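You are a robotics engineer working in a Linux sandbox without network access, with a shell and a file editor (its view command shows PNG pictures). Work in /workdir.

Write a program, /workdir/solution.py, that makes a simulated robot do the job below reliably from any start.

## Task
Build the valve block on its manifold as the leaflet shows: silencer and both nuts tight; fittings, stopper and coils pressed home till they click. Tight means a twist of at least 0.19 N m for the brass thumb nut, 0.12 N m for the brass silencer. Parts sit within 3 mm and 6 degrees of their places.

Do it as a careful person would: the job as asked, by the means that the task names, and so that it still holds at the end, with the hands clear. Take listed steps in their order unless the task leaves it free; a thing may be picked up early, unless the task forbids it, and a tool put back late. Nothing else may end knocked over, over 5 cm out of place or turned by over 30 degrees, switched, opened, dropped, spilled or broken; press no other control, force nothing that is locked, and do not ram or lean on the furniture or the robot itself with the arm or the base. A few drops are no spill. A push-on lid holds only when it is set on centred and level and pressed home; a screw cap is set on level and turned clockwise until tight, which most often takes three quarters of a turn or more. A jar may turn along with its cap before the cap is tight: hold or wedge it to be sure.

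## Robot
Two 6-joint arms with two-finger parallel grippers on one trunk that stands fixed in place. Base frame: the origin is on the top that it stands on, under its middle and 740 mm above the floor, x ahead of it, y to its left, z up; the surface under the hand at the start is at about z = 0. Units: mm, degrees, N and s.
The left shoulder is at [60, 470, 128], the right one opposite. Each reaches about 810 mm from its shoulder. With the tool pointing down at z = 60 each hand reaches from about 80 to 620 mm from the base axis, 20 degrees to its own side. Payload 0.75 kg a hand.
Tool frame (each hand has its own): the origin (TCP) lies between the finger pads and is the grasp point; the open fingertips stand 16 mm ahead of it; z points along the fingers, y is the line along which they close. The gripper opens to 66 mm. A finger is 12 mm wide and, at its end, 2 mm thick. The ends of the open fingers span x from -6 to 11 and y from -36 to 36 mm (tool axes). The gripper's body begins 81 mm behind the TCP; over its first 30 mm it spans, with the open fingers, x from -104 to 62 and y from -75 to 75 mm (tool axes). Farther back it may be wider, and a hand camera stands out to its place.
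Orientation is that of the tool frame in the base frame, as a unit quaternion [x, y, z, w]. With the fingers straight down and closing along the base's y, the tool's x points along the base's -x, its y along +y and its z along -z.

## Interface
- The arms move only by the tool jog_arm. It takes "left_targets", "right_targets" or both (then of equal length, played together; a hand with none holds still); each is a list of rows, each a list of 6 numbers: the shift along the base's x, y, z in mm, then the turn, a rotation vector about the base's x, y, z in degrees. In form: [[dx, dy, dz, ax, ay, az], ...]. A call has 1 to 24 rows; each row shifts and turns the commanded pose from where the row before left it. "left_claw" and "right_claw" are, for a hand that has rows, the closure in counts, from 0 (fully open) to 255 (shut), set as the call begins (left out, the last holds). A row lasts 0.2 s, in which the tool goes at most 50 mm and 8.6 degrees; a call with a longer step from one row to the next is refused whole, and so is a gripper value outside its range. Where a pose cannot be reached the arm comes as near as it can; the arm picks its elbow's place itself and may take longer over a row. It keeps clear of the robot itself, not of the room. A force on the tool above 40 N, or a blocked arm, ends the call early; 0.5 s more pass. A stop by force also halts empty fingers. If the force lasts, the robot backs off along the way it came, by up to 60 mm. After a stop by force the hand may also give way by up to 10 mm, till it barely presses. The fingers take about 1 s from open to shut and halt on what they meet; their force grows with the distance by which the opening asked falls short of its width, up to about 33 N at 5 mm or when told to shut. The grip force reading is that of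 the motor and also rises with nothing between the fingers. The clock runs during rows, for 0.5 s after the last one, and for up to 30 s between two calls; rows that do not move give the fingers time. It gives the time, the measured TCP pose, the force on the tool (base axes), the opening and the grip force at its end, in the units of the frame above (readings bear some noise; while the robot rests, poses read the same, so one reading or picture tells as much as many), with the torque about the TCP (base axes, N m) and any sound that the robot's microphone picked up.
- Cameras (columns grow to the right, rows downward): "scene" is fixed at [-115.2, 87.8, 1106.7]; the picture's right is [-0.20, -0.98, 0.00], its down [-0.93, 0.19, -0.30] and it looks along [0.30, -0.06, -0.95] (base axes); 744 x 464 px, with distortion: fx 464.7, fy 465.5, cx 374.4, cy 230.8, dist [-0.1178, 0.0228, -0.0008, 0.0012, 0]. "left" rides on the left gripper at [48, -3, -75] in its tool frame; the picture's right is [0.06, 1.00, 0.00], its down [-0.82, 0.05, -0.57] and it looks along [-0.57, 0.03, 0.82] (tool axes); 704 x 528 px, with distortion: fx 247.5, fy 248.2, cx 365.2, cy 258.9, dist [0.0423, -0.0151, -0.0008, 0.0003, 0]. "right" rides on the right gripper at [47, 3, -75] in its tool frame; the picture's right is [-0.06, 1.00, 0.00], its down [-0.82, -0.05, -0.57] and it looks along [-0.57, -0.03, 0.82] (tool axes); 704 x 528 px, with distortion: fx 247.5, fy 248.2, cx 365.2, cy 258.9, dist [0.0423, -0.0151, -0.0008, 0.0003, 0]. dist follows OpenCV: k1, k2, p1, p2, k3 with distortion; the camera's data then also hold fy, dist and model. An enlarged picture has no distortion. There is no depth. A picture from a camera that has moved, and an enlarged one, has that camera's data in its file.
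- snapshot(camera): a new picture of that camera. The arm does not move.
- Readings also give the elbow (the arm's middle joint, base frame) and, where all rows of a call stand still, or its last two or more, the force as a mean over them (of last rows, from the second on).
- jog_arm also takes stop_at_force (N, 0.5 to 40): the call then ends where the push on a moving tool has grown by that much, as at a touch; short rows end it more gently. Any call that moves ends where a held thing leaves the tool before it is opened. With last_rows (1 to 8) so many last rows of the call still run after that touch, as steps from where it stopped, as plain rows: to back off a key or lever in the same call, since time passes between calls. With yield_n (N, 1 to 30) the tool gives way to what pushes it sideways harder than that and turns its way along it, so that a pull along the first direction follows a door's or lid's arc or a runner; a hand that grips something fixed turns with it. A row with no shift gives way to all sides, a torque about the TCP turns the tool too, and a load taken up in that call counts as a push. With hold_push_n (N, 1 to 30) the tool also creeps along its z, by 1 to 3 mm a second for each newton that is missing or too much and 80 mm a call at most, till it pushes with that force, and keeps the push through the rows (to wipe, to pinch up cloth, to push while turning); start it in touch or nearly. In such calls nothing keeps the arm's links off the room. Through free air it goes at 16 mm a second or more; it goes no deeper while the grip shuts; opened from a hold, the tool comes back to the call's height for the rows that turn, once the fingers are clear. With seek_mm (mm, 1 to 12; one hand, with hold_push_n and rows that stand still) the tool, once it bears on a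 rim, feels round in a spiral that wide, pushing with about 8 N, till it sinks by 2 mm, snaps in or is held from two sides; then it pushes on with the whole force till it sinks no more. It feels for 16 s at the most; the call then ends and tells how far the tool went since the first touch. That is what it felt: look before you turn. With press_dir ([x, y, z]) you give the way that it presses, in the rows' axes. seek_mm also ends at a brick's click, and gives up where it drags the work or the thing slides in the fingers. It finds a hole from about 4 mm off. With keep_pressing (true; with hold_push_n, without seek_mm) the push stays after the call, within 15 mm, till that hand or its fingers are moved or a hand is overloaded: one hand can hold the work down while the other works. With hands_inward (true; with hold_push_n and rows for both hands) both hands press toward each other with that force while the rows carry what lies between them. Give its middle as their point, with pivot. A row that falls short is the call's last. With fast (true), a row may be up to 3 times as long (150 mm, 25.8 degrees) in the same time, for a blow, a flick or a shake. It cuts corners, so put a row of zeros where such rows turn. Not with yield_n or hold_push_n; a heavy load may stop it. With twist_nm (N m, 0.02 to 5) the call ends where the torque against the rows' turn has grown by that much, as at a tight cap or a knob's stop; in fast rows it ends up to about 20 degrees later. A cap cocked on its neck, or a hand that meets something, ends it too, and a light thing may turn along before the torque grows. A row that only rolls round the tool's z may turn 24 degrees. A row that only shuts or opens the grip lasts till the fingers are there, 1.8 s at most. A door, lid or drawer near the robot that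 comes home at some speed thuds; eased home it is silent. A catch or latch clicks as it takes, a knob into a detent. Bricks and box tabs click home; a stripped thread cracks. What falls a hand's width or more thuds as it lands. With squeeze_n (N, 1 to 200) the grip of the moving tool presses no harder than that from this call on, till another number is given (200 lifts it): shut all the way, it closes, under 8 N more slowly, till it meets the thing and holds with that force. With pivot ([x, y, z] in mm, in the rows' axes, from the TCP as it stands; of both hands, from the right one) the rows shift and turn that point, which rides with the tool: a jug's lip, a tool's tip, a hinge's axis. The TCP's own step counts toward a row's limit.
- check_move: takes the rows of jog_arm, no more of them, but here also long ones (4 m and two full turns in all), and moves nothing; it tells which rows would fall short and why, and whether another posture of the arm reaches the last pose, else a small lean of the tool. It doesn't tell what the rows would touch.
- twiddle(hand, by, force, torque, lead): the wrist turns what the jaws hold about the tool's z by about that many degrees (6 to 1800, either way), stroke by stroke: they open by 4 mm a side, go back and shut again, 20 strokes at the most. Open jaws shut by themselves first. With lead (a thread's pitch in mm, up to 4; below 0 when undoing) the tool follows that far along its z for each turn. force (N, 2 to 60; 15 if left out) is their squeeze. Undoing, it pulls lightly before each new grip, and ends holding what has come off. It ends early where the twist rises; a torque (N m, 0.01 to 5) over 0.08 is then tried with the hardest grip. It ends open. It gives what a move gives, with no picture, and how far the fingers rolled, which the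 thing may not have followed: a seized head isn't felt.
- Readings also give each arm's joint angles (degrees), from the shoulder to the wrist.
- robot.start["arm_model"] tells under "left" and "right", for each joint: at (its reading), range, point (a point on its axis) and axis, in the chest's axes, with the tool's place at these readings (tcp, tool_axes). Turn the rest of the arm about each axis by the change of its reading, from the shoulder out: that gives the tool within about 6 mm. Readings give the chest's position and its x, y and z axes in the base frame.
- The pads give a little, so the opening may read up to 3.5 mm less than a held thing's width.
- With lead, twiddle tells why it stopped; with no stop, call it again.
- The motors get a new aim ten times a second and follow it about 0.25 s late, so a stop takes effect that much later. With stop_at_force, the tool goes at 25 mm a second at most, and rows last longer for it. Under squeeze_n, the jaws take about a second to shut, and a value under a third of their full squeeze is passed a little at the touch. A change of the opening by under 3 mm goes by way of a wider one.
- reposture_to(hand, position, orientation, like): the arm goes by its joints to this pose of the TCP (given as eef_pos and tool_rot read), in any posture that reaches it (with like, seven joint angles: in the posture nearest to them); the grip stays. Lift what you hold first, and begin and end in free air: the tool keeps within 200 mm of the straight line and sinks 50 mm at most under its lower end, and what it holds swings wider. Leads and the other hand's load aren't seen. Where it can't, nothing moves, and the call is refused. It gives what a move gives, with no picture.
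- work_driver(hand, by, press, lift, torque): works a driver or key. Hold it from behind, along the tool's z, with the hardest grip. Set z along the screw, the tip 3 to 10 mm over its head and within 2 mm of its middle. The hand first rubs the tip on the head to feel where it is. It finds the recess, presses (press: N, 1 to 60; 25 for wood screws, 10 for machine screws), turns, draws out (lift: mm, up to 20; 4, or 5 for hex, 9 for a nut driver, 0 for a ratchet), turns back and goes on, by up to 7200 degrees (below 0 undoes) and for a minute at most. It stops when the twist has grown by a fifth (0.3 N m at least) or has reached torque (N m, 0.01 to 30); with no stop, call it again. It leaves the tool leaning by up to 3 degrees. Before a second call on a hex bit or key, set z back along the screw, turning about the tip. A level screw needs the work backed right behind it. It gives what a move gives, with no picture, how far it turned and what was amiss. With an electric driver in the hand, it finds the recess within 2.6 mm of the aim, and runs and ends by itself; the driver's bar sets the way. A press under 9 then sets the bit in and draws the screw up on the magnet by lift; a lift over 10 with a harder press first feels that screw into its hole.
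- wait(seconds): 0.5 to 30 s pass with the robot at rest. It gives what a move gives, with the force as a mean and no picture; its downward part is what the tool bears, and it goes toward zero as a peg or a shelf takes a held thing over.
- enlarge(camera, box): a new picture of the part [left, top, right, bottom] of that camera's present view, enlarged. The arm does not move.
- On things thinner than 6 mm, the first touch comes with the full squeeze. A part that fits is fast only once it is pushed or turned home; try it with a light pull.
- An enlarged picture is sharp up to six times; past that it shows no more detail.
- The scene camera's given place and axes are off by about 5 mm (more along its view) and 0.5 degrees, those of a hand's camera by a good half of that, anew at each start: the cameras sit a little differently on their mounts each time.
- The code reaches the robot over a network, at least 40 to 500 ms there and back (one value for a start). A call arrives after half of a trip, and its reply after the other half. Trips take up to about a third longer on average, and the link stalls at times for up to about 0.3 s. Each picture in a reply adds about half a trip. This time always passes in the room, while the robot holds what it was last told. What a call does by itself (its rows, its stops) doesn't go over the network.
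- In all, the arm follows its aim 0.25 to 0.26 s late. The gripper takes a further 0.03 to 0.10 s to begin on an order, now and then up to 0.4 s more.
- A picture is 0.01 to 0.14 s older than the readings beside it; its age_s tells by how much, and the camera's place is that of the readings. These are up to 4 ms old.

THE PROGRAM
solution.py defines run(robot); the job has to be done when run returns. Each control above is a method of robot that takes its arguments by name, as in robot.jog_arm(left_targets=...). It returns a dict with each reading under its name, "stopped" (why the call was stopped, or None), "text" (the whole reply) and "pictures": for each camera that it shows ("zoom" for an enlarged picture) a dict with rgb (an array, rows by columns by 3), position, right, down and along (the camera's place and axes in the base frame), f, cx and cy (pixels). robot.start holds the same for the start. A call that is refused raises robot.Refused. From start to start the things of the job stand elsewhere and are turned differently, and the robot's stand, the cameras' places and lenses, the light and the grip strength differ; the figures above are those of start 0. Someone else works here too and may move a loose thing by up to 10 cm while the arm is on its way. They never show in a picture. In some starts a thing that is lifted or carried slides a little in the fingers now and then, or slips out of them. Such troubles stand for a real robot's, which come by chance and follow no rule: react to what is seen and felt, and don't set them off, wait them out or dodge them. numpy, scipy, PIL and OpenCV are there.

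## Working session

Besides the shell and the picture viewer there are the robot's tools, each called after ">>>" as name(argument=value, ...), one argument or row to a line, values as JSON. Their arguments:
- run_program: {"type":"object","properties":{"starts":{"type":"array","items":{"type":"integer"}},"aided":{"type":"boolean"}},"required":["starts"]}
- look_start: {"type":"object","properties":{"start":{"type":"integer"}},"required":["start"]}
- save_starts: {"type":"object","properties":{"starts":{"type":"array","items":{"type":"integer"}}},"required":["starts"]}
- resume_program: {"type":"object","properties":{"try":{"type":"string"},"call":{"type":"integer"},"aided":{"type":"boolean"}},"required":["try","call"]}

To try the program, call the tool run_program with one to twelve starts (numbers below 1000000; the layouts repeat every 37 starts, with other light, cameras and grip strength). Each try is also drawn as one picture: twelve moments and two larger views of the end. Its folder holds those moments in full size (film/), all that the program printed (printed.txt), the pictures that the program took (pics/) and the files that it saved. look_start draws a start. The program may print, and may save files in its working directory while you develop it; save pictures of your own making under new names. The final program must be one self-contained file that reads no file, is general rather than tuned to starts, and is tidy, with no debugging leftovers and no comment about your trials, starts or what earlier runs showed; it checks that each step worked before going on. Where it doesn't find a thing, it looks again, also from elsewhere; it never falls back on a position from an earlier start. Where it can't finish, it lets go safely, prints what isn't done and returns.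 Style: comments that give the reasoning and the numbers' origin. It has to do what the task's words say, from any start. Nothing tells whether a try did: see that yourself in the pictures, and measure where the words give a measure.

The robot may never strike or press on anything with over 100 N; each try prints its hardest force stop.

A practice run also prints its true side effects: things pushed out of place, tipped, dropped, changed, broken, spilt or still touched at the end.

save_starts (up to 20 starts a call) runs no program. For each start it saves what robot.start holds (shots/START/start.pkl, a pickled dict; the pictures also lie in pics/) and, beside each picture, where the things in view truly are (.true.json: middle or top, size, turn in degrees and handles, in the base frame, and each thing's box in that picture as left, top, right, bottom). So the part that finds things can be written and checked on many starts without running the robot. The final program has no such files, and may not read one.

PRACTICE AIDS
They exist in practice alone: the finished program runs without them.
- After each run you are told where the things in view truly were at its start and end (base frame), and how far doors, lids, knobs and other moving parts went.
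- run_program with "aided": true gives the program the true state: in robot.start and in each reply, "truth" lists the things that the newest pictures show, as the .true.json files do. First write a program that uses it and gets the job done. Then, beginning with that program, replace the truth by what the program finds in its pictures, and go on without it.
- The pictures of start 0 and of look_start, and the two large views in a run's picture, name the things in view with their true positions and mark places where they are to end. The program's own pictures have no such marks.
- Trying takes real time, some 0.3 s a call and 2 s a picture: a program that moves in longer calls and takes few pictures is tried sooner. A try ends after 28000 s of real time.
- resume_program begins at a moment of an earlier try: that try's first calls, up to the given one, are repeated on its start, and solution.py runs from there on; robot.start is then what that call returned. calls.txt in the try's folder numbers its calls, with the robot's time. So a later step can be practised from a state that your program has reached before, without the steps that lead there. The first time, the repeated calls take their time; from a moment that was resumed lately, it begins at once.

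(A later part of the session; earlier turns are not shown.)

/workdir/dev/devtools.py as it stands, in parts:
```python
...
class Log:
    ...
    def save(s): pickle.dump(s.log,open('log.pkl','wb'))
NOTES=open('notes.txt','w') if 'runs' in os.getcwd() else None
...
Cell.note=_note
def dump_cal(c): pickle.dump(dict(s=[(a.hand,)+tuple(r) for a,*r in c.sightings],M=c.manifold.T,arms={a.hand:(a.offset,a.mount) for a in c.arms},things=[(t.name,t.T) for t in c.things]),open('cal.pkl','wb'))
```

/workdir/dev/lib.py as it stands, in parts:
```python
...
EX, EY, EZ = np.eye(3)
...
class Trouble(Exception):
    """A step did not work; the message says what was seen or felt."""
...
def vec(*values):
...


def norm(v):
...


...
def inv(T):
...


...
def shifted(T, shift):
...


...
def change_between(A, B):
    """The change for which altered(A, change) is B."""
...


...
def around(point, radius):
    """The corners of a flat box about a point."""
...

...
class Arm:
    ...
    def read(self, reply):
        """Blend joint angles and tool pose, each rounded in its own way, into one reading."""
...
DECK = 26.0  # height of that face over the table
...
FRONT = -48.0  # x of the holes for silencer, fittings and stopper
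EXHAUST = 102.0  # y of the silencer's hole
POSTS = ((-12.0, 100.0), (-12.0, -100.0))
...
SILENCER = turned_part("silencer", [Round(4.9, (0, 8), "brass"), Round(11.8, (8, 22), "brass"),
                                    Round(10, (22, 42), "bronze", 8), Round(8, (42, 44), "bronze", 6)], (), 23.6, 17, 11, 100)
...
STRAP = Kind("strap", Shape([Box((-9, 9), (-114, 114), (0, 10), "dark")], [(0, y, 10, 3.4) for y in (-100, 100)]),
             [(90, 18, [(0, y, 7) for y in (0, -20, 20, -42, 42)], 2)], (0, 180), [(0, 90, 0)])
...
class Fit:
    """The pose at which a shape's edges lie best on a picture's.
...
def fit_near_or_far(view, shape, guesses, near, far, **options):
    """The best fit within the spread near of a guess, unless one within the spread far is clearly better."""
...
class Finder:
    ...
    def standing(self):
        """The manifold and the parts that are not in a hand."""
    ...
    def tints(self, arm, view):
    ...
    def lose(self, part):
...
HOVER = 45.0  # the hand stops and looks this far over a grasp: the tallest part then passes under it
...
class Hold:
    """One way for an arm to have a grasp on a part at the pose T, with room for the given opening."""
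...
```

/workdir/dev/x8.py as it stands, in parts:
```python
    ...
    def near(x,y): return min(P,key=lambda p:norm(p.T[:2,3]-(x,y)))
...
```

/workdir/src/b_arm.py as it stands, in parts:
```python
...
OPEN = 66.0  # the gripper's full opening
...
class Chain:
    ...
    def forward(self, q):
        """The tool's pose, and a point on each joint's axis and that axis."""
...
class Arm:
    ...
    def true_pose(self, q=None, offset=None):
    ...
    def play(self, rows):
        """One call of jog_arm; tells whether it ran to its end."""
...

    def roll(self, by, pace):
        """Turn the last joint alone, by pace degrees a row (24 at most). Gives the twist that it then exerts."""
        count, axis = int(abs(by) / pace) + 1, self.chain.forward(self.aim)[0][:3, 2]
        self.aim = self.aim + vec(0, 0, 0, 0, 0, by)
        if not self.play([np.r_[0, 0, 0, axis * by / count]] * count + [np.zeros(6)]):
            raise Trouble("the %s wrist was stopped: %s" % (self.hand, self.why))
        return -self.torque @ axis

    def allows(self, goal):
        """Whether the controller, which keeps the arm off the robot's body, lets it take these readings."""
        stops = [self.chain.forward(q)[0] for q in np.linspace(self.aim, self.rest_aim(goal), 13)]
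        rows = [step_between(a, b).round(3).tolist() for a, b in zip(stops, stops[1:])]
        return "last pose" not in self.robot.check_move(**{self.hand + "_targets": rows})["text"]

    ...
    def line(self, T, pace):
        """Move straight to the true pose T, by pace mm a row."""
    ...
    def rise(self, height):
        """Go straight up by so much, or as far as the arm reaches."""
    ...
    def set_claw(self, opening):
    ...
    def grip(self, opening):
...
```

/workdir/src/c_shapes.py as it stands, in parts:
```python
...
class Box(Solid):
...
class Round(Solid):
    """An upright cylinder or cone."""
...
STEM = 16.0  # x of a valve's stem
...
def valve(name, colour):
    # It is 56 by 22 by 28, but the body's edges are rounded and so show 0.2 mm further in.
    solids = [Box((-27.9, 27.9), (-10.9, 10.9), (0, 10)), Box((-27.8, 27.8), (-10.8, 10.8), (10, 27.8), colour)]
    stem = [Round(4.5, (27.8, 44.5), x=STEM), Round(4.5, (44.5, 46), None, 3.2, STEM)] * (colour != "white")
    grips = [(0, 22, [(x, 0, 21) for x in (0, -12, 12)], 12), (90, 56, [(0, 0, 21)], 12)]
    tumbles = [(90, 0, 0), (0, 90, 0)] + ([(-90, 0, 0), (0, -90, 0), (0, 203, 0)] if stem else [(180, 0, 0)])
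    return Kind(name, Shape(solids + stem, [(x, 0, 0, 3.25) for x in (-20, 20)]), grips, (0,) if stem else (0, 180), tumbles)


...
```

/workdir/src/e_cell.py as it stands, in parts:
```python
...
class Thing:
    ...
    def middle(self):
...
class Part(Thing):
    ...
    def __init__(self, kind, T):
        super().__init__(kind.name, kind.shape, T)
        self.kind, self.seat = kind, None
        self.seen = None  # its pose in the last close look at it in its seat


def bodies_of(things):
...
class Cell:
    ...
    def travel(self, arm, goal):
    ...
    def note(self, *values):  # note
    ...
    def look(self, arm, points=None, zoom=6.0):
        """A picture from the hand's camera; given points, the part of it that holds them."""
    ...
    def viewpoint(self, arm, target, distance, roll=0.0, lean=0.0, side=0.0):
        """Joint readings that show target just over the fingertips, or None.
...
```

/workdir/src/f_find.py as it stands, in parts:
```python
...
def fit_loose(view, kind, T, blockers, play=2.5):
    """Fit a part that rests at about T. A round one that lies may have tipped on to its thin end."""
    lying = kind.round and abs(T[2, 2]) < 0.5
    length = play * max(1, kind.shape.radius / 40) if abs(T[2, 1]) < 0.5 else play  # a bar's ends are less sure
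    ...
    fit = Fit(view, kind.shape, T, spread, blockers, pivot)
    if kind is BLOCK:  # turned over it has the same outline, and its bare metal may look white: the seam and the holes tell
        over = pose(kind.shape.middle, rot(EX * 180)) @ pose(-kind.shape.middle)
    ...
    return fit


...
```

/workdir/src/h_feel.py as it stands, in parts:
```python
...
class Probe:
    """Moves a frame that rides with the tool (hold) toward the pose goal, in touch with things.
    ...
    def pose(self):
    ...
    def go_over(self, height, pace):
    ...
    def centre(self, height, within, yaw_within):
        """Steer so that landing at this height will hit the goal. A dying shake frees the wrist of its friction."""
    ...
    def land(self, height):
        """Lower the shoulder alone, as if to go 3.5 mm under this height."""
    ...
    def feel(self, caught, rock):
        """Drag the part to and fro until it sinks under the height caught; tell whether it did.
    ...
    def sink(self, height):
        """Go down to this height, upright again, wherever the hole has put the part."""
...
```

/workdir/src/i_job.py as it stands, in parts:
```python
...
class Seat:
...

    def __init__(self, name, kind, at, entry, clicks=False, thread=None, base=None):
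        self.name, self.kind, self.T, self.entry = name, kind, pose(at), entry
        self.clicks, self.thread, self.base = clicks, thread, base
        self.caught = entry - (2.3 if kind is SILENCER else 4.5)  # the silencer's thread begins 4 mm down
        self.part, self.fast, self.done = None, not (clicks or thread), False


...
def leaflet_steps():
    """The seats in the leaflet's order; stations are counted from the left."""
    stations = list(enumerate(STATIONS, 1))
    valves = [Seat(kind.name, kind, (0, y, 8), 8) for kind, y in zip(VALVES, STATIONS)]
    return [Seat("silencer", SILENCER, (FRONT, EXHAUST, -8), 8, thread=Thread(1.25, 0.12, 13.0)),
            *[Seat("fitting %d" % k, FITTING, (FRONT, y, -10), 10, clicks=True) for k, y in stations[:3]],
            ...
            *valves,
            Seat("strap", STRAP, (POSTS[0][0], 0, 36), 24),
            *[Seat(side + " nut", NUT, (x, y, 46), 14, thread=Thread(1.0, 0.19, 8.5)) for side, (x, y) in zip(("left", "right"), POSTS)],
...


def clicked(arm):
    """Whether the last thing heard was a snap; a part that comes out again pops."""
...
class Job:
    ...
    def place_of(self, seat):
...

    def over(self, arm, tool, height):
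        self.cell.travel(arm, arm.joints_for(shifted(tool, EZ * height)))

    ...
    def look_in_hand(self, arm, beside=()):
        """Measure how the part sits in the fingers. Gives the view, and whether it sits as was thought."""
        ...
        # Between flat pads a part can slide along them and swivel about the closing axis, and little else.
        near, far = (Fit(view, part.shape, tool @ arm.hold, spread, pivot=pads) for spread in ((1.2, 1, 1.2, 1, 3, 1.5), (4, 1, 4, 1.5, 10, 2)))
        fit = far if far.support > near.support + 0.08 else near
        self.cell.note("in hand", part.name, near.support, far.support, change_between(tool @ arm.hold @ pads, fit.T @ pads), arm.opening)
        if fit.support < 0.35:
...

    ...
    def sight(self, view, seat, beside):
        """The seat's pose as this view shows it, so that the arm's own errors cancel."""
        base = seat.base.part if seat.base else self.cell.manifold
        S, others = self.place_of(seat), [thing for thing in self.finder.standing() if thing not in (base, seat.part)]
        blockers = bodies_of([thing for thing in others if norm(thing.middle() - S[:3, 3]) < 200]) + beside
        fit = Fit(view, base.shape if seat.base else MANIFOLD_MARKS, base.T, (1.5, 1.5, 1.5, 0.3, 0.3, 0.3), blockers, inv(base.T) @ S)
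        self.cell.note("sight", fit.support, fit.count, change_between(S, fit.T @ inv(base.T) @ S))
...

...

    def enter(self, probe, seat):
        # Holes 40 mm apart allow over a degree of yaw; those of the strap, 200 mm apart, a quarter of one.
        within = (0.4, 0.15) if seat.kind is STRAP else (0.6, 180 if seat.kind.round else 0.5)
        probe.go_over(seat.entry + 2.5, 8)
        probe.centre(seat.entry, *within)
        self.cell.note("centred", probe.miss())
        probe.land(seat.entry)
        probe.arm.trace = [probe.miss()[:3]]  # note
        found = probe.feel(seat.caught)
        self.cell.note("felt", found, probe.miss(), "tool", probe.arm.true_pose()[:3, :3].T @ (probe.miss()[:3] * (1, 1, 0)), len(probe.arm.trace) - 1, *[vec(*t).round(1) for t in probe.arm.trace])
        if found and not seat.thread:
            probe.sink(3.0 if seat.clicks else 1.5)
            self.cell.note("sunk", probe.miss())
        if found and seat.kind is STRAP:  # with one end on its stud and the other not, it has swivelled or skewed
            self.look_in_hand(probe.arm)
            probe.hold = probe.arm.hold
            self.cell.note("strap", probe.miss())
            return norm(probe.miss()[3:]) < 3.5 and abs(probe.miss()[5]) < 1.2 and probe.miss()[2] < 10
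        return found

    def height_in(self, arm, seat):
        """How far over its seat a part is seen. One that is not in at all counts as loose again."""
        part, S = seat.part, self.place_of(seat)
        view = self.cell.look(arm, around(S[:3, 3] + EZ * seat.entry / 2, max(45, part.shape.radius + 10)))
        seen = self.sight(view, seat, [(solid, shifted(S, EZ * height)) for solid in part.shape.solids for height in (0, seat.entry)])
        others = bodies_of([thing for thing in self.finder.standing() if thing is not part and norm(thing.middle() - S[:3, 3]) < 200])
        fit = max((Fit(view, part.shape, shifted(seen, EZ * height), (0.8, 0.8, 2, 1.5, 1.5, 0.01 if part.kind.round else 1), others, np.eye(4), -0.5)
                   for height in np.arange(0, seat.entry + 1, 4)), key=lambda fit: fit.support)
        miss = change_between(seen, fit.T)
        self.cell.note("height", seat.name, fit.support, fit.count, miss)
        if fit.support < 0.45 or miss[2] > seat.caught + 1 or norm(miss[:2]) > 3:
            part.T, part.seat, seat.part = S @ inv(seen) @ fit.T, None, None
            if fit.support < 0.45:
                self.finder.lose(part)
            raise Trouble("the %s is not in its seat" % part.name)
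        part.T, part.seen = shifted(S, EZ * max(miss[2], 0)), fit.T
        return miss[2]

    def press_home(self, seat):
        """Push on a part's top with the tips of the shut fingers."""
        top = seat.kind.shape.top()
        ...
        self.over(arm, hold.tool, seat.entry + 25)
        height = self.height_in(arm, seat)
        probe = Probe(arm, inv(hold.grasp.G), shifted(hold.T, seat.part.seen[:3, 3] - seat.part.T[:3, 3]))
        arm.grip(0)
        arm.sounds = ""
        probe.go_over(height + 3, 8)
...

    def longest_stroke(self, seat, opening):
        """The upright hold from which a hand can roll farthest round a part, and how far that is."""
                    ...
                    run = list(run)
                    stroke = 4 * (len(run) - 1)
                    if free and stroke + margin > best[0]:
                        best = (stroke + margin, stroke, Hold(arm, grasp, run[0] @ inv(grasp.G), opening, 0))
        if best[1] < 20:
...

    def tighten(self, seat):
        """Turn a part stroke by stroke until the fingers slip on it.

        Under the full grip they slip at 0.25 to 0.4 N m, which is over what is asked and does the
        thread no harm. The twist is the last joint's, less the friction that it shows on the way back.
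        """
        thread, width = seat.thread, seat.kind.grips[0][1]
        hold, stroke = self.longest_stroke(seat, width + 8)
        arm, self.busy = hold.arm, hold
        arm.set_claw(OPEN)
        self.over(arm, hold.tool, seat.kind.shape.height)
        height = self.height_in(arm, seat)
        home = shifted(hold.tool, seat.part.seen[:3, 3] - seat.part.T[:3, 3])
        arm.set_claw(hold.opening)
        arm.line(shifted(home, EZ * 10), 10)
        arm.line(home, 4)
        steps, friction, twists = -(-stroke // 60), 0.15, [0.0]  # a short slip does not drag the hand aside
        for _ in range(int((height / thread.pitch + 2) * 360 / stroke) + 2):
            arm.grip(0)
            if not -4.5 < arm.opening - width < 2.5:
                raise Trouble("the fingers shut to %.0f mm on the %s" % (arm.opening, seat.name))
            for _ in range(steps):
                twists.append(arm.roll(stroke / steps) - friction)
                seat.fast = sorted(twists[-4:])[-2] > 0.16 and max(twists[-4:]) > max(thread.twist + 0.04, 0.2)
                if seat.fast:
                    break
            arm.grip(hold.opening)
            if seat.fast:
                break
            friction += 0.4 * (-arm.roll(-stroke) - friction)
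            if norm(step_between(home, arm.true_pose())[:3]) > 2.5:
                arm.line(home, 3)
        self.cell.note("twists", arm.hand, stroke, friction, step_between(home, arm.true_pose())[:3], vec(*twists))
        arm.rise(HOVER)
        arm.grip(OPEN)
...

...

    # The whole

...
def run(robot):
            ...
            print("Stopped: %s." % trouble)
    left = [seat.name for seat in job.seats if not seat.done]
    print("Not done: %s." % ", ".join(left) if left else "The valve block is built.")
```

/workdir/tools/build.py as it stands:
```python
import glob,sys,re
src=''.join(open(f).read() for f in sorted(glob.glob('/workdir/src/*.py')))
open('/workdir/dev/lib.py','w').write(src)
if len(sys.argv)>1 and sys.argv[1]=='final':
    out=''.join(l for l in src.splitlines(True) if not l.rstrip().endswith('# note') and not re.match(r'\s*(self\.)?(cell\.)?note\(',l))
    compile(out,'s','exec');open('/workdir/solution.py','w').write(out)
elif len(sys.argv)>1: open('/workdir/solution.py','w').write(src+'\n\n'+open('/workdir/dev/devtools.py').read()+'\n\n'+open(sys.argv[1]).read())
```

View /tmp/m.png

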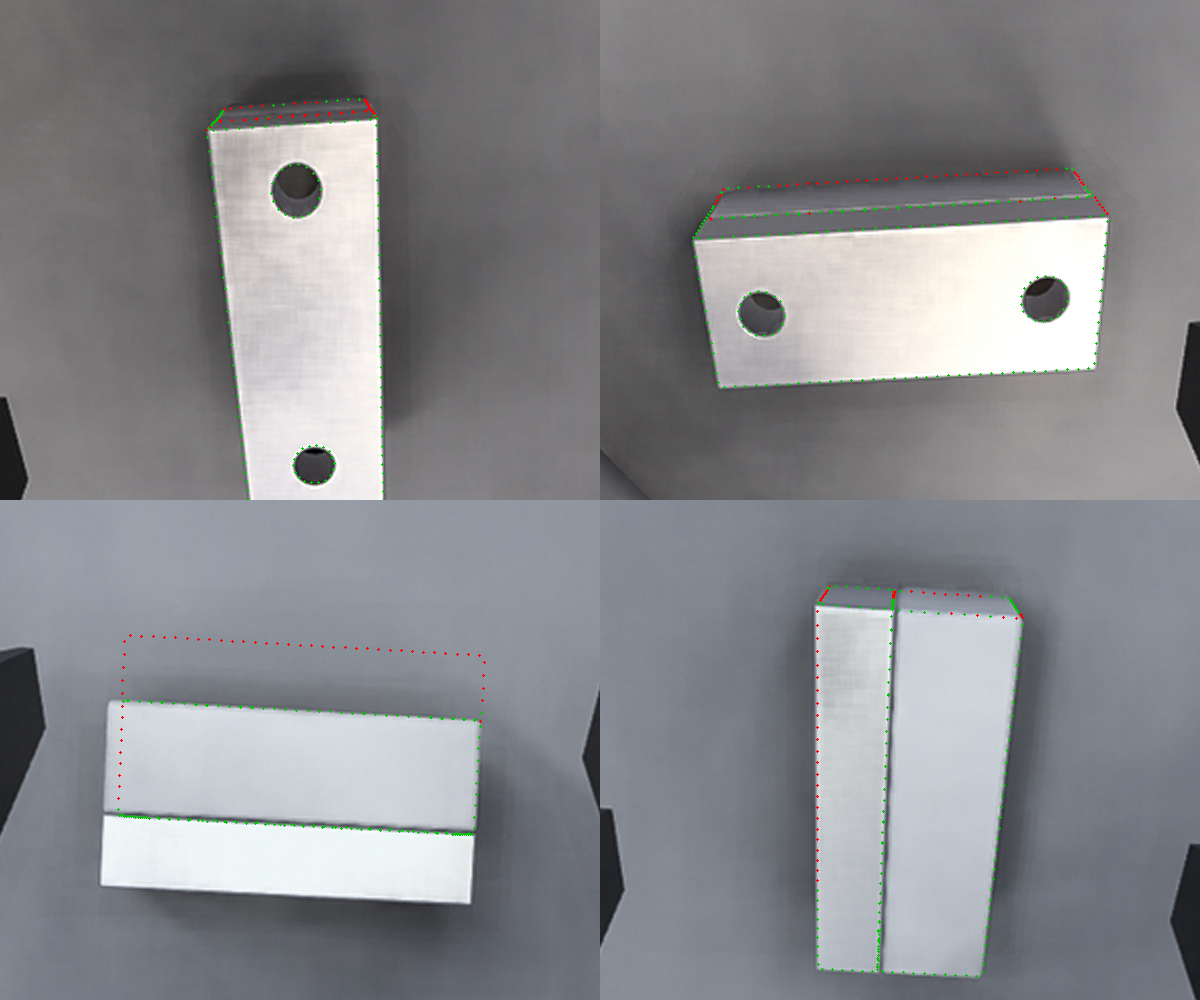

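```bash
cd /workdir; python3 - <<'E'
import re
p='src/c_shapes.py';s=open(p).read()
s=s.replace('''    solids = [Box((-27.9, 27.9), (-10.9, 10.9), (0, 10)), Box((-27.8, 27.8), (-10.8, 10.8), (10, 27.8), colour)]
    stem = [Round(4.5, (27.8, 44.5), x=STEM), Round(4.5, (44.5, 46), None, 3.2, STEM)] * (colour != "white")
''','''    # The white one has no stem, and where its bare metal base lies uppermost that looks white too.
    blank = colour == "white"
    solids = [Box((-27.9, 27.9), (-10.9, 10.9), (0, 10), colour if blank else None), Box((-27.8, 27.8), (-10.8, 10.8), (10, 27.8), colour)]
    stem = [] if blank else [Round(4.5, (27.8, 44.5), x=STEM), Round(4.5, (44.5, 46), None, 3.2, STEM)]
''')
open(p,'w').write(s)
p='src/f_find.py';s=open(p).read()
s=s.replace("# turned over it has the same outline, and its bare metal may look white: the seam and the holes tell","# turned over it has the same outline and colour: only the seam and the holes tell")
open(p,'w').write(s)
E
for r in 0 18 31 5; do echo "--- $r"; grep -h "TROUBLE\|Traceback\|Error" runs/017_start$r/notes.txt | cut -c1-140 | head -24; tail -1 runs/017_start$r/notes.txt | cut -c1-100; done
```

```text
--- 0
c697 t998 cpu58 TROUBLE the left wrist was stopped: stopped in row 4 (left hand): the held thing left the tool; the commanded pose is now th
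c708 t1016 cpu58 TROUBLE the left wrist was stopped: stopped in row 4 (left hand): the held thing left the tool; the commanded pose is now t
c719 t1033 cpu59 TROUBLE the left wrist was stopped: stopped in row 4 (left hand): the held thing left the tool; the commanded pose is now t
c730 t1051 cpu59 TROUBLE the left wrist was stopped: stopped in row 4 (left hand): the held thing left the tool; the commanded pose is now t
c741 t1069 cpu60 TROUBLE the left wrist was stopped: stopped in row 4 (left hand): the held thing left the tool; the commanded pose is now t
c752 t1087 cpu60 TROUBLE the left wrist was stopped: stopped in row 4 (left hand): the held thing left the tool; the commanded pose is now t
c763 t1106 cpu61 TROUBLE the left wrist was stopped: stopped in row 4 (left hand): the held thing left the tool; the commanded pose is now t
c774 t1124 cpu61 TROUBLE the left wrist was stopped: stopped in row 4 (left hand): the held thing left the tool; the commanded pose is now t
c785 t1141 cpu61 TROUBLE the left wrist was stopped: stopped in row 4 (left hand): the held thing left the tool; the commanded pose is now t
c796 t1159 cpu62 TROUBLE the left wrist was stopped: stopped in row 4 (left hand): the held thing left the tool; the commanded pose is now t
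c807 t1177 cpu62 TROUBLE the left wrist was stopped: stopped in row 4 (left hand): the held thing left the tool; the commanded pose is now t
c818 t1194 cpu63 TROUBLE the left wrist was stopped: stopped in row 4 (left hand): the held thing left the tool; the commanded pose is now t
c818 t1194 cpu63 TROUBLE the left wrist was stopped: stopped in row 4 (left hand): the held thing le
--- 18
c691 t980 cpu48 TROUBLE the strap does not go home
c736 t1050 cpu51 TROUBLE the strap does not go home
c788 t1138 cpu54 TROUBLE the strap does not go home
c837 t1218 cpu57 TROUBLE the strap does not go home
c880 t1285 cpu61 TROUBLE the strap does not go home
c924 t1353 cpu64 TROUBLE the strap does not go home
c973 t1437 cpu67 TROUBLE the strap does not go home
c1021 t1514 cpu70 TROUBLE the strap does not go home
c1068 t1592 cpu73 TROUBLE the strap does not go home
c1113 t1662 cpu77 TROUBLE the strap does not go home
c1157 t1733 cpu80 TROUBLE the strap does not go home
c1202 t1803 cpu83 TROUBLE the strap does not go home
c1202 t1803 cpu83 TROUBLE the strap does not go home
--- 31
c628 t952 cpu48 TROUBLE the seal did not go in
c629 t954 cpu48 TROUBLE again there is no place to set down the seal
c630 t957 cpu49 TROUBLE again there is no place to set down the seal
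c631 t959 cpu50 TROUBLE again there is no place to set down the seal
c631 t959 cpu50 TROUBLE again there is no place to set down the seal
--- 5
c509 t940 cpu47 TROUBLE the blanking block slipped out of the fingers
c518 t955 cpu51 TROUBLE the blanking block does not lie as it seemed to
c662 t1199 cpu57 TROUBLE the blanking block did not go in
c825 t1462 cpu63 TROUBLE the blanking block did not go in
c970 t1709 cpu69 TROUBLE the blanking block did not go in
c1138 t1985 cpu75 TROUBLE the blanking block did not go in
c1200 t2107 cpu81 TROUBLE the strap slipped out of the fingers
c1421 t2516 cpu88 TROUBLE the right wrist was stopped: stopped in row 4 (right hand): the held thing left the tool; the commanded pose is no
c1433 t2539 cpu88 TROUBLE the right wrist was stopped: stopped in row 4 (right hand): the held thing left the tool; the commanded pose is no
c1445 t2563 cpu89 TROUBLE the right wrist was stopped: stopped in row 4 (right hand): the held thing left the tool; the commanded pose is no
c1458 t2588 cpu89 TROUBLE the right wrist was stopped: stopped in row 3 (right hand): the held thing left the tool; the commanded pose is no
c1470 t2613 cpu89 TROUBLE the right wrist was stopped: stopped in row 4 (right hand): the held thing left the tool; the commanded pose is no
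c1484 t2640 cpu90 TROUBLE the right wrist was stopped: stopped in row 4 (right hand): the held thing left the tool; the commanded pose is no
c1497 t2670 cpu90 TROUBLE the right wrist was stopped: stopped in row 4 (right hand): the held thing left the tool; the commanded pose is no
c1508 t2692 cpu91 TROUBLE the right wrist was stopped: stopped in row 4 (right hand): the held thing left the tool; the commanded pose is no
c1519 t2714 cpu91 TROUBLE the right wrist was stopped: stopped in row 4 (right hand): the held thing left the tool; the commanded pose is no
c1531 t2738 cpu91 TROUBLE the right wrist was stopped: stopped in row 4 (right hand): the held thing left the tool; the commanded pose is no
c1543 t2762 cpu92 TROUBLE the right wrist was stopped: stopped in row 4 (right hand): the held thing left the tool; the commanded pose is no
c1554 t2785 cpu92 TROUBLE the right wrist was stopped: stopped in row 4 (right hand): the held thing left the tool; the commanded pose is no
c1554 t2785 cpu92 TROUBLE the right wrist was stopped: stopped in row 4 (right hand): the held thing
```

```bash
cd /workdir; grep -v "try\|blob" runs/017_start0/notes.txt | cut -c1-210 | sed -n 1,75p
```

```text
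c34 t70 cpu8 leaflet 1.00 95 [np.float64(0.99), np.float64(1.0)] @(554.3 96.8 9.9 h-1 t29)
c72 t96 cpu25 == silencer silencer @(407.0 -266.7 -0.0 h-0 t0) right lean 0.00 w 23.60 cost 28.75 @(230.0 0.0 0.0 h75 t0)
c75 t106 cpu25 pinpoint silencer 0.70 0.93 @(406.8 -266.3 1.1 h0 t0) [-0.24  0.36  1.17 -0.05 -0.15 -0.  ]
c78 t111 cpu25 gripped silencer [ 0.65  0.11 -0.1 ] 22.80 32.30
c81 t117 cpu26 in hand silencer 0.68 0.68 [ 0.27 -0.44 -0.33 -0.3   0.14 -0.  ] 22.80
c86 t123 cpu26 set down silencer [ 0.2  -2.42 -0.35 -0.36  0.18 -0.17]
c90 t128 cpu26 == silencer silencer @(230.2 -2.5 0.0 h75 t0) left lean 0.00 w 23.60 cost 3.88 home
c94 t138 cpu27 pinpoint silencer 0.81 0.91 @(229.8 -3.2 -0.7 h75 t0) [-0.79  0.26 -0.65 -0.15 -0.02  0.  ]
c97 t143 cpu27 gripped silencer [ 0.39 -0.5  -0.2 ] 22.70 32.30
c100 t148 cpu27 in hand silencer 0.75 0.75 [ 0.25  0.25 -0.32  0.13  0.36  0.  ] 22.70
c100 t148 cpu27 sight 0.85 187 [ 0.07  0.4  -0.69 -0.01 -0.75  0.1 ]
c102 t152 cpu27 centred [ 0.05 -0.87 11.2  -0.17  0.17 -0.17]
c104 t154 cpu27 felt True [-0.26  0.56  4.97  0.57  0.6  -0.2 ] tool [0.4  0.48 0.  ] 0 [-0.3  0.6  5. ]
c105 t155 cpu27 pressed [-0.26  0.56  4.97  0.57  0.6  -0.2 ] 
c110 t161 cpu27 sight 0.88 197 [-0.13  0.38 -0.02  0.02 -0.87  0.09]
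c110 t161 cpu27 height silencer 0.79 321 [ 0.01 -0.12  4.06 -0.07  0.77 -0.  ]
c112 t164 cpu27 sight 0.90 183 [ 0.04  0.1   0.13  0.17 -0.84  0.08]
c112 t164 cpu28 height silencer 0.80 284 [ 0.12  0.14  3.76 -0.08  0.67  0.  ]
c201 t269 cpu28 twists left 52 0.11 [ 0.79 -0.43  0.1 ] [ 0.    0.01  0.04 -0.06 -0.1  -0.06 -0.05 -0.02 -0.02 -0.04 -0.04  0.07 -0.02 -0.03 -0.04 -0.04 -0.03 -0.03 -0.06 -0.05  0.02  0.27  0.31]
c204 t272 cpu28 sight 0.85 259 [ 0.26  0.32 -0.13 -0.4  -0.73 -0.02]
c204 t272 cpu28 height silencer 0.75 283 [-0.05 -0.02  0.61  0.4   0.53  0.  ]
c204 t272 cpu28 == fitting 1 fitting @(362.0 -221.5 -0.8 h0 t0) right lean 0.00 w 15 cost 26.40 @(230.0 30.0 0.0 h75 t0)
c208 t278 cpu29 pinpoint fitting 0.87 0.97 @(362.2 -220.8 0.6 h0 t0) [ 0.23  0.72  1.41 -0.04 -0.09 -0.  ]
c211 t283 cpu29 gripped fitting [-0.6  -0.44  0.48] 14.00 32.40
c214 t288 cpu29 in hand fitting 0.77 0.76 [ 0.55 -0.47 -0.8  -0.48 -0.04  0.  ] 14.00
c219 t294 cpu29 set down fitting [ 1.46 -0.37 -0.41 -0.17 -0.01 -0.37]
c223 t299 cpu29 == fitting 1 fitting @(231.1 29.1 0.0 h75 t0) left lean 0.00 w 15 cost 1.49 home
c228 t310 cpu30 pinpoint fitting 0.91 0.97 @(230.8 28.6 -0.3 h75 t0) [-0.52  0.23 -0.29 -0.09  0.02 -0.  ]
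c231 t315 cpu30 gripped fitting [ 0.55 -0.02 -0.63] 14.00 33.10
c234 t319 cpu30 in hand fitting 0.85 0.86 [ 0.25  0.27 -0.14  0.25  0.22  0.  ] 14.00
c234 t319 cpu30 sight 0.86 170 [0.22 0.21 0.35 0.12 0.09 0.09]
c236 t323 cpu30 centred [ 0.81 -0.9  13.17 -0.03 -0.12  0.01]
c238 t326 cpu30 felt True [-0.41  0.57  4.86  0.7   0.57  0.08] tool [ 0.65 -0.25  0.01] 0 [-0.3  0.5  6.5]
c239 t327 cpu30 sunk [-0.31 -0.07  2.84  0.65  0.64  0.08]
c242 t330 cpu30 pressed [-0.39  0.44 -0.36  0.84  0.82  0.11] snap
c247 t335 cpu30 sight 0.86 263 [0.14 0.17 0.46 0.11 0.04 0.07]
c247 t335 cpu30 height fitting 1 0.73 169 [ 0.67  0.08  0.16  0.13 -1.26  0.  ]
c247 t335 cpu30 == fitting 2 fitting @(453.6 -159.8 -1.4 h-0 t0) right lean 15.00 w 15 cost 16.91 home
c251 t342 cpu31 pinpoint fitting 0.81 0.95 @(452.0 -160.4 0.2 h0 t0) [-1.56 -0.56  1.56 -0.11 -0.03 -0.  ]
c254 t347 cpu31 gripped fitting [ 0.33 -0.21  0.37] 13.80 32.50
c257 t352 cpu31 in hand fitting 0.79 0.81 [ 0.29 -0.47 -1.22  0.06 -0.28 -0.02] 13.80
c257 t352 cpu31 sight 0.81 310 [ 1.14  0.04 -0.61 -0.01 -0.38 -0.09]
c261 t360 cpu31 centred [ 0.66 -1.04 12.52 -0.04  0.55 -0.92]
c263 t363 cpu31 felt True [ 0.34 -1.08  1.9  -0.23  0.76 -1.05] tool [ 0.72 -0.85 -0.18] 0 [ 0.6 -0.5  7.7]
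c263 t363 cpu31 sunk [ 0.34 -1.08  1.9  -0.23  0.76 -1.05]
c264 t364 cpu31 pressed [ 0.32 -0.72 -0.18 -0.34  0.66 -1.12] snap
c269 t369 cpu31 sight 0.89 310 [ 0.98  0.05 -0.64  0.16 -0.63  0.01]
c269 t369 cpu31 height fitting 2 0.95 128 [ 0.15  0.4  -0.25 -0.2   0.47  0.  ]
c269 t369 cpu31 == fitting 3 fitting @(431.1 -206.9 -0.8 h-0 t0) right lean 5.00 w 15 cost 6.65 home
c272 t373 cpu32 pinpoint fitting 0.88 0.97 @(430.7 -206.7 1.1 h0 t0) [-0.47  0.29  1.88 -0.02 -0.09 -0.  ]
c275 t378 cpu32 gripped fitting [0.69 0.51 0.79] 13.80 33.50
c278 t383 cpu32 in hand fitting 0.77 0.77 [ 0.48 -0.47 -0.41 -0.29 -0.28  0.07] 13.80
c278 t383 cpu32 sight 0.75 224 [ 0.68  0.36  0.45  0.02  0.23 -0.02]
c280 t387 cpu32 centred [ 0.64  0.93 13.35  0.39 -0.04 -0.3 ]
c284 t392 cpu32 felt True [ 0.54 -1.05  0.44 -0.64  0.74 -0.53] tool [ 0.87 -0.8  -0.06] 2 [0.7 0.9 9.2] [-0.4 -0.9  0.4 -1.4  6.3] [-0.6  0.9  0.5 -1.   0.4]
c284 t392 cpu32 sunk [ 0.54 -1.05  0.44 -0.64  0.74 -0.53]
c285 t393 cpu32 pressed [ 0.57 -1.22 -0.62 -0.69  0.78 -0.55] snap
c290 t398 cpu32 sight 0.91 267 [ 0.57  0.08  0.46 -0.03  0.24 -0.04]
c290 t398 cpu32 height fitting 3 0.96 149 [ 0.31  0.25 -1.07 -0.15 -0.49  0.  ]
c290 t398 cpu35 == stopper coil @(370.1 -124.1 -1.5 h0 t0) right lean 0.00 w 22 cost 2.22 @(230.0 0.0 0.0 h75 t0)
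c293 t406 cpu35 pinpoint coil 0.82 0.92 @(368.6 -124.9 0.3 h0 t0) [-1.48 -0.88  1.81  0.03  0.05 -0.  ]
c296 t411 cpu35 gripped coil [-0.04  1.25  0.53] 20.60 32.80
c299 t417 cpu35 in hand coil 0.70 0.70 [ 1.08 -0.43 -0.87 -0.11 -0.63 -0.01] 20.60
c304 t423 cpu36 set down coil [-0.04 -0.24  0.34 -0.16  0.21 -0.07]
c308 t428 cpu38 == stopper stopper @(342.9 -128.3 6.3 h73 t89) right lean 90.00 w 15 cost 96.41 @(343.0 -137.9 7.4 h-60 t90)
c311 t433 cpu38 pinpoint stopper 0.68 0.97 @(343.7 -127.5 9.1 h73 t98) [ 0.88 -0.45  0.71 -0.    8.27  0.28]
c314 t438 cpu39 gripped stopper [ 0.12  0.53 -0.58] 13.30 32.80
c317 t445 cpu39 in hand stopper 0.59 0.58 [ 1.   -0.34 -0.76  0.   -0.63 -0.33] 13.30
c322 t451 cpu39 set down stopper [-0.01  0.17  0.91 -0.6  -0.35  0.44]
c326 t456 cpu41 == stopper stopper @(343.0 -137.7 7.4 h-60 t90) right lean 55.00 w 15 cost 59.20 @(230.0 -60.0 0.0 h15 t0)
c329 t461 cpu41 pinpoint stopper 0.71 0.95 @(343.5 -139.5 5.8 h-60 t87) [ 1.85 -0.35 -0.88 -0.   -2.93  0.4 ]
c332 t466 cpu41 gripped stopper [ 0.69 -0.1  -1.17] 13.30 32.30
c335 t473 cpu41 in hand stopper 0.65 0.63 [-0.14 -0.37  0.49  0.03  0.5  -0.  ] 13.30
c340 t479 cpu42 set down stopper [ 0.97 -1.91 -1.14 -0.99 -0.36 -0.1 ]
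c344 t484 cpu42 == stopper stopper @(231.0 -61.8 0.0 h15 t0) right lean 0.00 w 15 cost 5.45 home
```

```bash
cd /workdir; python3 - <<'E'
p='src/b_arm.py';s=open(p).read()
a=s.index('    def roll(self, by, pace):');b=s.index('    def allows(self, goal):')
s=s[:a]+'''    def roll(self, steps):
        """Turn the last joint alone, by these steps of 24 degrees at most. Gives the twist that it then exerts."""
        axis = self.chain.forward(self.aim)[0][:3, 2]
        self.aim = self.aim + vec(0, 0, 0, 0, 0, sum(steps))
        if not self.play([np.r_[0, 0, 0, axis * step] for step in [*steps, 0]]):
            raise Trouble("the %s wrist was stopped: %s" % (self.hand, self.why))
        return -self.torque @ axis

'''+s[b:]
open(p,'w').write(s)

p='src/h_feel.py';s=open(p).read()
s+='''

class Wrench:
    """Screws a part down with the fingers, by strokes of the wrist that begin at the pose home.

    Under the full grip the fingers slip on a tight part at 0.2 to 0.4 N m, which is over what is
    asked and does the thread no harm. But a long or quick slip walks the hand off the part.
    """

    def __init__(self, arm, home, stroke, width, opening):
        self.arm, self.home, self.stroke, self.width, self.opening = arm, home, stroke, width, opening
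        self.used, self.idle = 0.0, []  # degrees of this stroke; the twists that the joint's friction alone showed

    def walk(self):
        return self.arm.true_pose()[:3, 3] - self.home[:3, 3]

    def let_go(self):
        self.arm.grip(self.opening)
        if norm(self.walk()) > 2:
            self.arm.line(shifted(self.arm.true_pose(), -self.walk()), 3)

    def take(self):
        """Begin a stroke. The open hand rolls a little too far back, and shows its friction as it comes forward."""
        if self.used:
            self.let_go()
        count = int(self.used / 22) + 2
        self.idle.append(self.arm.roll([-(self.used + 4) / count] * count + [2, 2]))
        self.used = 0.0
        self.arm.grip(0)
        if not -4.5 < self.arm.opening - self.width < 2.5:
            raise Trouble("the fingers shut to %.0f mm on a part %.0f mm wide" % (self.arm.opening, self.width))

    def turn(self, by, pace):
        """Roll on, by pace degrees a row. Gives the twist on the part."""
        if not self.idle or self.stroke - self.used < min(by, 8):
            self.take()
        by = min(by, self.stroke - self.used)
        count = int(np.ceil(by / pace))
        self.used += by
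        return by, self.arm.roll([by / count] * count) - np.mean(self.idle[-8:])

    def slip(self):
        """The twist that a new grip gives, as a mean of three readings: one has 0.03 N m of noise."""
        self.take()
        return np.mean([self.turn(7, 2.5)[1] for _ in range(3)])

    def screw(self, height, thread):
        """Run a part down from about this height and tighten it. Gives the twist that it took, or None if it never stopped."""
        while height > -2.5:  # the height is seen to about 1 mm
            by, twist = self.turn(*((90, 18) if height > 2.2 else (24, 6)))
            height -= by / 360 * thread.pitch
            self.arm.trace.append(round(twist, 2))  # note
            if twist > 0.11 or norm(self.walk()) > 4:
                twists = [self.slip()]
                while twists[-1] > 0.09 and (len(twists) < 2 or max(twists) < thread.twist + 0.04 and len(twists) < 6):
                    twists.append(self.slip())
                self.arm.trace.append(np.round([height, *twists], 2))  # note
                if twists[-1] > 0.09:
                    return max(twists)
                height -= 20 / 360 * thread.pitch
        return None
'''
open(p,'w').write(s)

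p='src/i_job.py';s=open(p).read()
s=s.replace('''    def __init__(self, name, kind, at, entry, clicks=False, thread=None, base=None):
        self.name, self.kind, self.T, self.entry = name, kind, pose(at), entry
        self.clicks, self.thread, self.base = clicks, thread, base
        self.caught = entry - (2.3 if kind is SILENCER else 4.5)  # the silencer's thread begins 4 mm down
        self.part, self.fast, self.done = None, not (clicks or thread), False
''','''    def __init__(self, name, kind, at, entry, caught=None, clicks=False, thread=None, base=None):
        self.name, self.kind, self.T, self.entry, self.caught = name, kind, pose(at), entry, caught or entry - 4.5
        self.clicks, self.thread, self.base = clicks, thread, base
        self.part, self.fast, self.done, self.doubt = None, not (clicks or thread), False, None
''')
s=s.replace('''    """The seats in the leaflet's order; stations are counted from the left."""''','''    """The seats in the leaflet's order; stations are counted from the left.

    The silencer's thread begins 4 mm down its hole. The strap's middle sinks half way if only one end is on its stud.
    """''')
s=s.replace('(FRONT, EXHAUST, -8), 8, thread=','(FRONT, EXHAUST, -8), 8, 5.7, thread=')
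s=s.replace('(POSTS[0][0], 0, 36), 24),','(POSTS[0][0], 0, 36), 24, 9),')
s=s.replace('''        near, far = (Fit(view, part.shape, tool @ arm.hold, spread, pivot=pads) for spread in ((1.2, 1, 1.2, 1, 3, 1.5), (4, 1, 4, 1.5, 10, 2)))
        fit = far if far.support > near.support + 0.08 else near
        self.cell.note("in hand", part.name, near.support, far.support, change_between''','''        fit = fit_near_or_far(view, part.shape, [tool @ arm.hold], (1.2, 1, 1.2, 1, 3, 1.5), (4, 1, 4, 1.5, 10, 2),
                              blockers=self.bodies_near(tool[:3, 3], [part]), pivot=pads)
        self.cell.note("in hand", part.name, fit.support, fit.count, change_between''')
s=s.replace('''    def over(self, arm, tool, height):''','''    def bodies_near(self, point, but):
        return bodies_of([thing for thing in self.finder.standing() if thing not in but and norm(thing.middle() - point) < 200])

    def over(self, arm, tool, height):''')
s=s.replace('''        S, others = self.place_of(seat), [thing for thing in self.finder.standing() if thing not in (base, seat.part)]
        blockers = bodies_of([thing for thing in others if norm(thing.middle() - S[:3, 3]) < 200]) + beside
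''','''        S = self.place_of(seat)
        blockers = self.bodies_near(S[:3, 3], [base, seat.part]) + beside
''')
a=s.index('    def enter(self, probe, seat):');b=s.index('    def press_home(self, seat):')
s=s[:a]+'''    def enter(self, probe, seat):
        """One attempt at finding the seat; tells whether the part is in."""
        # Holes 40 mm apart allow over a degree of yaw; those of the strap, 200 mm apart, a quarter of one.
        within = (0.4, 0.15) if seat.kind is STRAP else (0.6, 180 if seat.kind.round else 0.5)
        probe.go_over(seat.entry + 4, 8)
        probe.centre(seat.entry, *within)
        self.cell.note("centred", probe.miss())
        probe.land(seat.entry)
        probe.arm.trace = [probe.miss()[:3]]  # note
        found = probe.feel(seat.caught, 0 if seat.kind.round else 2)
        self.cell.note("felt", found, probe.miss(), "tool", probe.arm.true_pose()[:3, :3].T @ (probe.miss()[:3] * (1, 1, 0)), len(probe.arm.trace) - 1, *[vec(*t).round(1) for t in probe.arm.trace])
        if found and not seat.thread:
            probe.sink(3.0 if seat.clicks else 1.5)
            self.cell.note("sunk", probe.miss())
        if found and not clicked(probe.arm):  # the hand also sinks where the part only swivels in the fingers
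            self.look_in_hand(probe.arm)
            probe.hold = probe.arm.hold
            self.cell.note("before release", probe.miss())
            found = seat.holds(probe.miss(), 1.0)
        return found

    def height_in(self, arm, seat):
        """How far over its seat a part is seen from where the hand is; None if it is not seen to be in."""
        part, S = seat.part, self.place_of(seat)
        view = self.cell.look(arm, around(S[:3, 3] + EZ * seat.entry / 2, max(45, part.shape.radius + 10)))
        seen = self.sight(view, seat, [(solid, shifted(S, EZ * height)) for solid in part.shape.solids for height in (0, seat.entry)])
        others, yaw = self.bodies_near(S[:3, 3], [part]), 0.01 if part.kind.round else 1.0
        fit = fit_near_or_far(view, part.shape, [shifted(seen, EZ * height) for height in np.arange(0, seat.entry + 1, 4)],
                              (0.8, 0.8, 2, 1.5, 1.5, yaw), (4, 4, 6, 7, 7, 5 * yaw), blockers=others, pivot=np.eye(4), grow=-0.5)
        miss, foreign = change_between(seen, fit.T), self.finder.tints(arm, view).foreign(part.shape, fit.T, others)
        self.cell.note("height", seat.name, fit.support, fit.count, foreign, miss)
        plain = fit.support > 0.55 and foreign < 0.25
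        part.fitted = S @ inv(seen) @ fit.T if plain else None
        if plain and seat.holds(miss, 0.0):
            part.T, part.error = shifted(S, EZ * max(miss[2], 0)), fit.T[:3, 3] - S[:3, 3] - EZ * max(miss[2], 0)
            return miss[2]
        part.error = seen[:3, 3] - S[:3, 3]
        return None

    def inspect(self, seat, arm):
        """How far over its seat a part is, looking from elsewhere if need be. One that is not in counts as loose again."""
        part, target, fitted = seat.part, self.place_of(seat)[:3, 3] + EZ * seat.entry, None
        arm = arm or min(self.cell.arms, key=lambda arm: norm(arm.true_pose()[:3, 3] - target))
        for attitude in (None, (0, 10), (60, 0), (-60, 0), (0, 35)):
            if attitude or norm(arm.true_pose()[:3, 3] - target) > 130:
                goal = self.cell.viewpoint(arm, target, 110 + part.shape.radius, *(attitude or (0, 0)))
                if goal is None:
                    continue
                self.cell.travel(arm, goal)
            height = self.height_in(arm, seat)
            if height is not None:
                return height
            if fitted is not None and part.fitted is not None and norm(change_between(fitted, part.fitted)[:3]) < 3:
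                break  # two views agree that it is askew
            fitted = fitted if part.fitted is None else part.fitted
        part.seat = seat.part = None
        if fitted is None:
            self.finder.lose(part)
        else:
            part.T = fitted
        raise Trouble("the %s is not in its seat" % part.name)

'''+s[b:]
s=s.replace('''        height = self.height_in(arm, seat)
        probe = Probe(arm, inv(hold.grasp.G), shifted(hold.T, seat.part.seen[:3, 3] - seat.part.T[:3, 3]))
''','''        self.height_in(arm, seat)
        height = seat.height()
        probe = Probe(arm, inv(hold.grasp.G), shifted(hold.T, seat.part.error))
''')
a=s.index('    def tighten(self, seat):');b=s.index('    # The whole')
s=s[:a]+'''    def tighten(self, seat):
        width = seat.kind.grips[0][1]
        hold, stroke = self.longest_stroke(seat, width + 8)
        arm, self.busy = hold.arm, hold
        arm.set_claw(OPEN)
        self.over(arm, hold.tool, seat.kind.shape.height)
        self.height_in(arm, seat)
        wrench = Wrench(arm, shifted(hold.tool, seat.part.error), stroke, width, hold.opening)
        arm.set_claw(hold.opening)
        arm.line(shifted(wrench.home, EZ * 10), 10)
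        arm.line(wrench.home, 4)
        arm.trace = []  # note
        twist = wrench.screw(seat.height(), seat.thread)
        self.cell.note("twists", arm.hand, stroke, np.round(wrench.idle, 2), wrench.walk(), *arm.trace)
        seat.fast = twist is not None
        seat.doubt = "the fingers slipped at %.2f N m" % twist if seat.fast and twist < seat.thread.twist else None
        wrench.let_go()
        arm.rise(HOVER)
        arm.grip(OPEN)
        return arm

    def finish(self, seat, arm):
        """See that a part in its seat is right down and fast, and work at it until it is.

        Its height is seen to about 1 mm, so the task's 3 mm are not used up before pressing has been tried.
        """
        for allowed in (1.8, 2.2, 2.6, 2.6):
            if self.inspect(seat, arm) < allowed and seat.fast:
                seat.part.T, seat.done = self.place_of(seat), True
                return
            arm = self.tighten(seat) if seat.thread else self.press_home(seat)
        raise Trouble("the %s does not go home" % seat.name)

'''+s[b:]
s=s.replace('''self.doubt = None, not (clicks or thread), False, None
''','''self.doubt = None, not (clicks or thread), False, None

    def height(self):
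        """How far over its place the part was last seen."""
        return self.part.T[2, 3] - DECK - self.T[2, 3]

    def holds(self, miss, slack):
        """Whether a part that is seen so far from its place (shift and turn) is in its hole or on its pins."""
        yaw = 180 if self.kind.round else 1.0 if self.kind is STRAP else 3.5
        return (-4 - slack < miss[2] < self.caught + 1 and norm(miss[:2]) < 2.5 + slack
                and norm(miss[3:5]) < (2.5 if self.kind is STRAP else 4.5) + slack and abs(miss[5]) < yaw + slack / 4)
''')
s=s.replace('''    left = [seat.name for seat in job.seats if not seat.done]
''','''    for seat in job.seats:
        if seat.doubt:
            print("The %s may not be tight: %s." % (seat.name, seat.doubt))
    left = [seat.name for seat in job.seats if not seat.done]
''')
open(p,'w').write(s)
p='src/e_cell.py';s=open(p).read()
s=s.replace('''        self.seen = None  # its pose in the last close look at it in its seat
''','''        self.error = np.zeros(3)  # by how much the hand that last looked at it in its seat saw it displaced
        self.fitted = None  # its pose in that look, if it could be made out
''')
open(p,'w').write(s)
E
cat > dev/full.py <<'E'
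import traceback
_run=run;_init=Job.__init__;JOBS=[]
def _keep(self,robot): _init(self,robot);JOBS.append(self)
Job.__init__=_keep
_fill=Job.fill
def _fill2(self,seat):
    dump_cal(self.cell);dump_cal(self.cell,'state_%d.pkl'%(len(self.cell.robot.log)-1));self.cell.robot.save();_fill(self,seat)
Job.fill=_fill2
_print=print
def print(*a,**k):
    if k or a[0].startswith(('Stopped','The ','Not done')): _print(*a,**k)
def run(robot):
    robot=Log(robot)
    try: _run(robot)
    except Exception: traceback.print_exc(file=NOTES);NOTES.flush();_print('CRASH')
    finally:
        robot.save()
        if JOBS and JOBS[0].cell.manifold: dump_cal(JOBS[0].cell)
E
sed -i "s/^def dump_cal(c): /def dump_cal(c,f='cal.pkl'): /; s/open('cal.pkl','wb'))/open(f,'wb'))/" dev/devtools.py; python3 tools/build.py dev/full.py; python3 -c "import solution"; grep -n "seen\b" src/i_job.py | head -20
```

```text
21:        """How far over its place the part was last seen."""
25:        """Whether a part that is seen so far from its place (shift and turn) is in its hole or on its pins."""
212:        """How far over its seat a part is seen from where the hand is; None if it is not seen to be in."""
215:        seen = self.sight(view, seat, [(solid, shifted(S, EZ * height)) for solid in part.shape.solids for height in (0, seat.entry)])
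217:        fit = fit_near_or_far(view, part.shape, [shifted(seen, EZ * height) for height in np.arange(0, seat.entry + 1, 4)],
219:        miss, foreign = change_between(seen, fit.T), self.finder.tints(arm, view).foreign(part.shape, fit.T, others)
222:        part.fitted = S @ inv(seen) @ fit.T if plain else None
226:        part.error = seen[:3, 3] - S[:3, 3]
321:        Its height is seen to about 1 mm, so the task's 3 mm are not used up before pressing has been tried.
```

```bash
cd /workdir; python3 - <<'E'
p='src/i_job.py';s=open(p).read()
s=s.replace('''                    stroke = 4 * (len(run) - 1)
                    if free and stroke + margin > best[0]:
                        best = (stroke + margin, stroke, Hold(arm, grasp, run[0] @ inv(grasp.G), opening, 0))''','''                    stroke = 4 * (len(run) - 2)  # the first step is kept for the wrist's run-up
                    if free and stroke > 0 and stroke + margin > best[0]:
                        best = (stroke + margin, stroke, Hold(arm, grasp, run[1] @ inv(grasp.G), opening, 0))''')
open(p,'w').write(s)
p='src/h_feel.py';s=open(p).read()
s=s.replace('''"""Roll on, by pace degrees a row. Gives the twist on the part."""''','''"""Roll on by up to so many degrees, pace a row. Gives how far it was, and the twist on the part."""''')
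open(p,'w').write(s)
E
python3 tools/build.py dev/full.py; cp -r src bak/src_020
```

```text
(no output)
```

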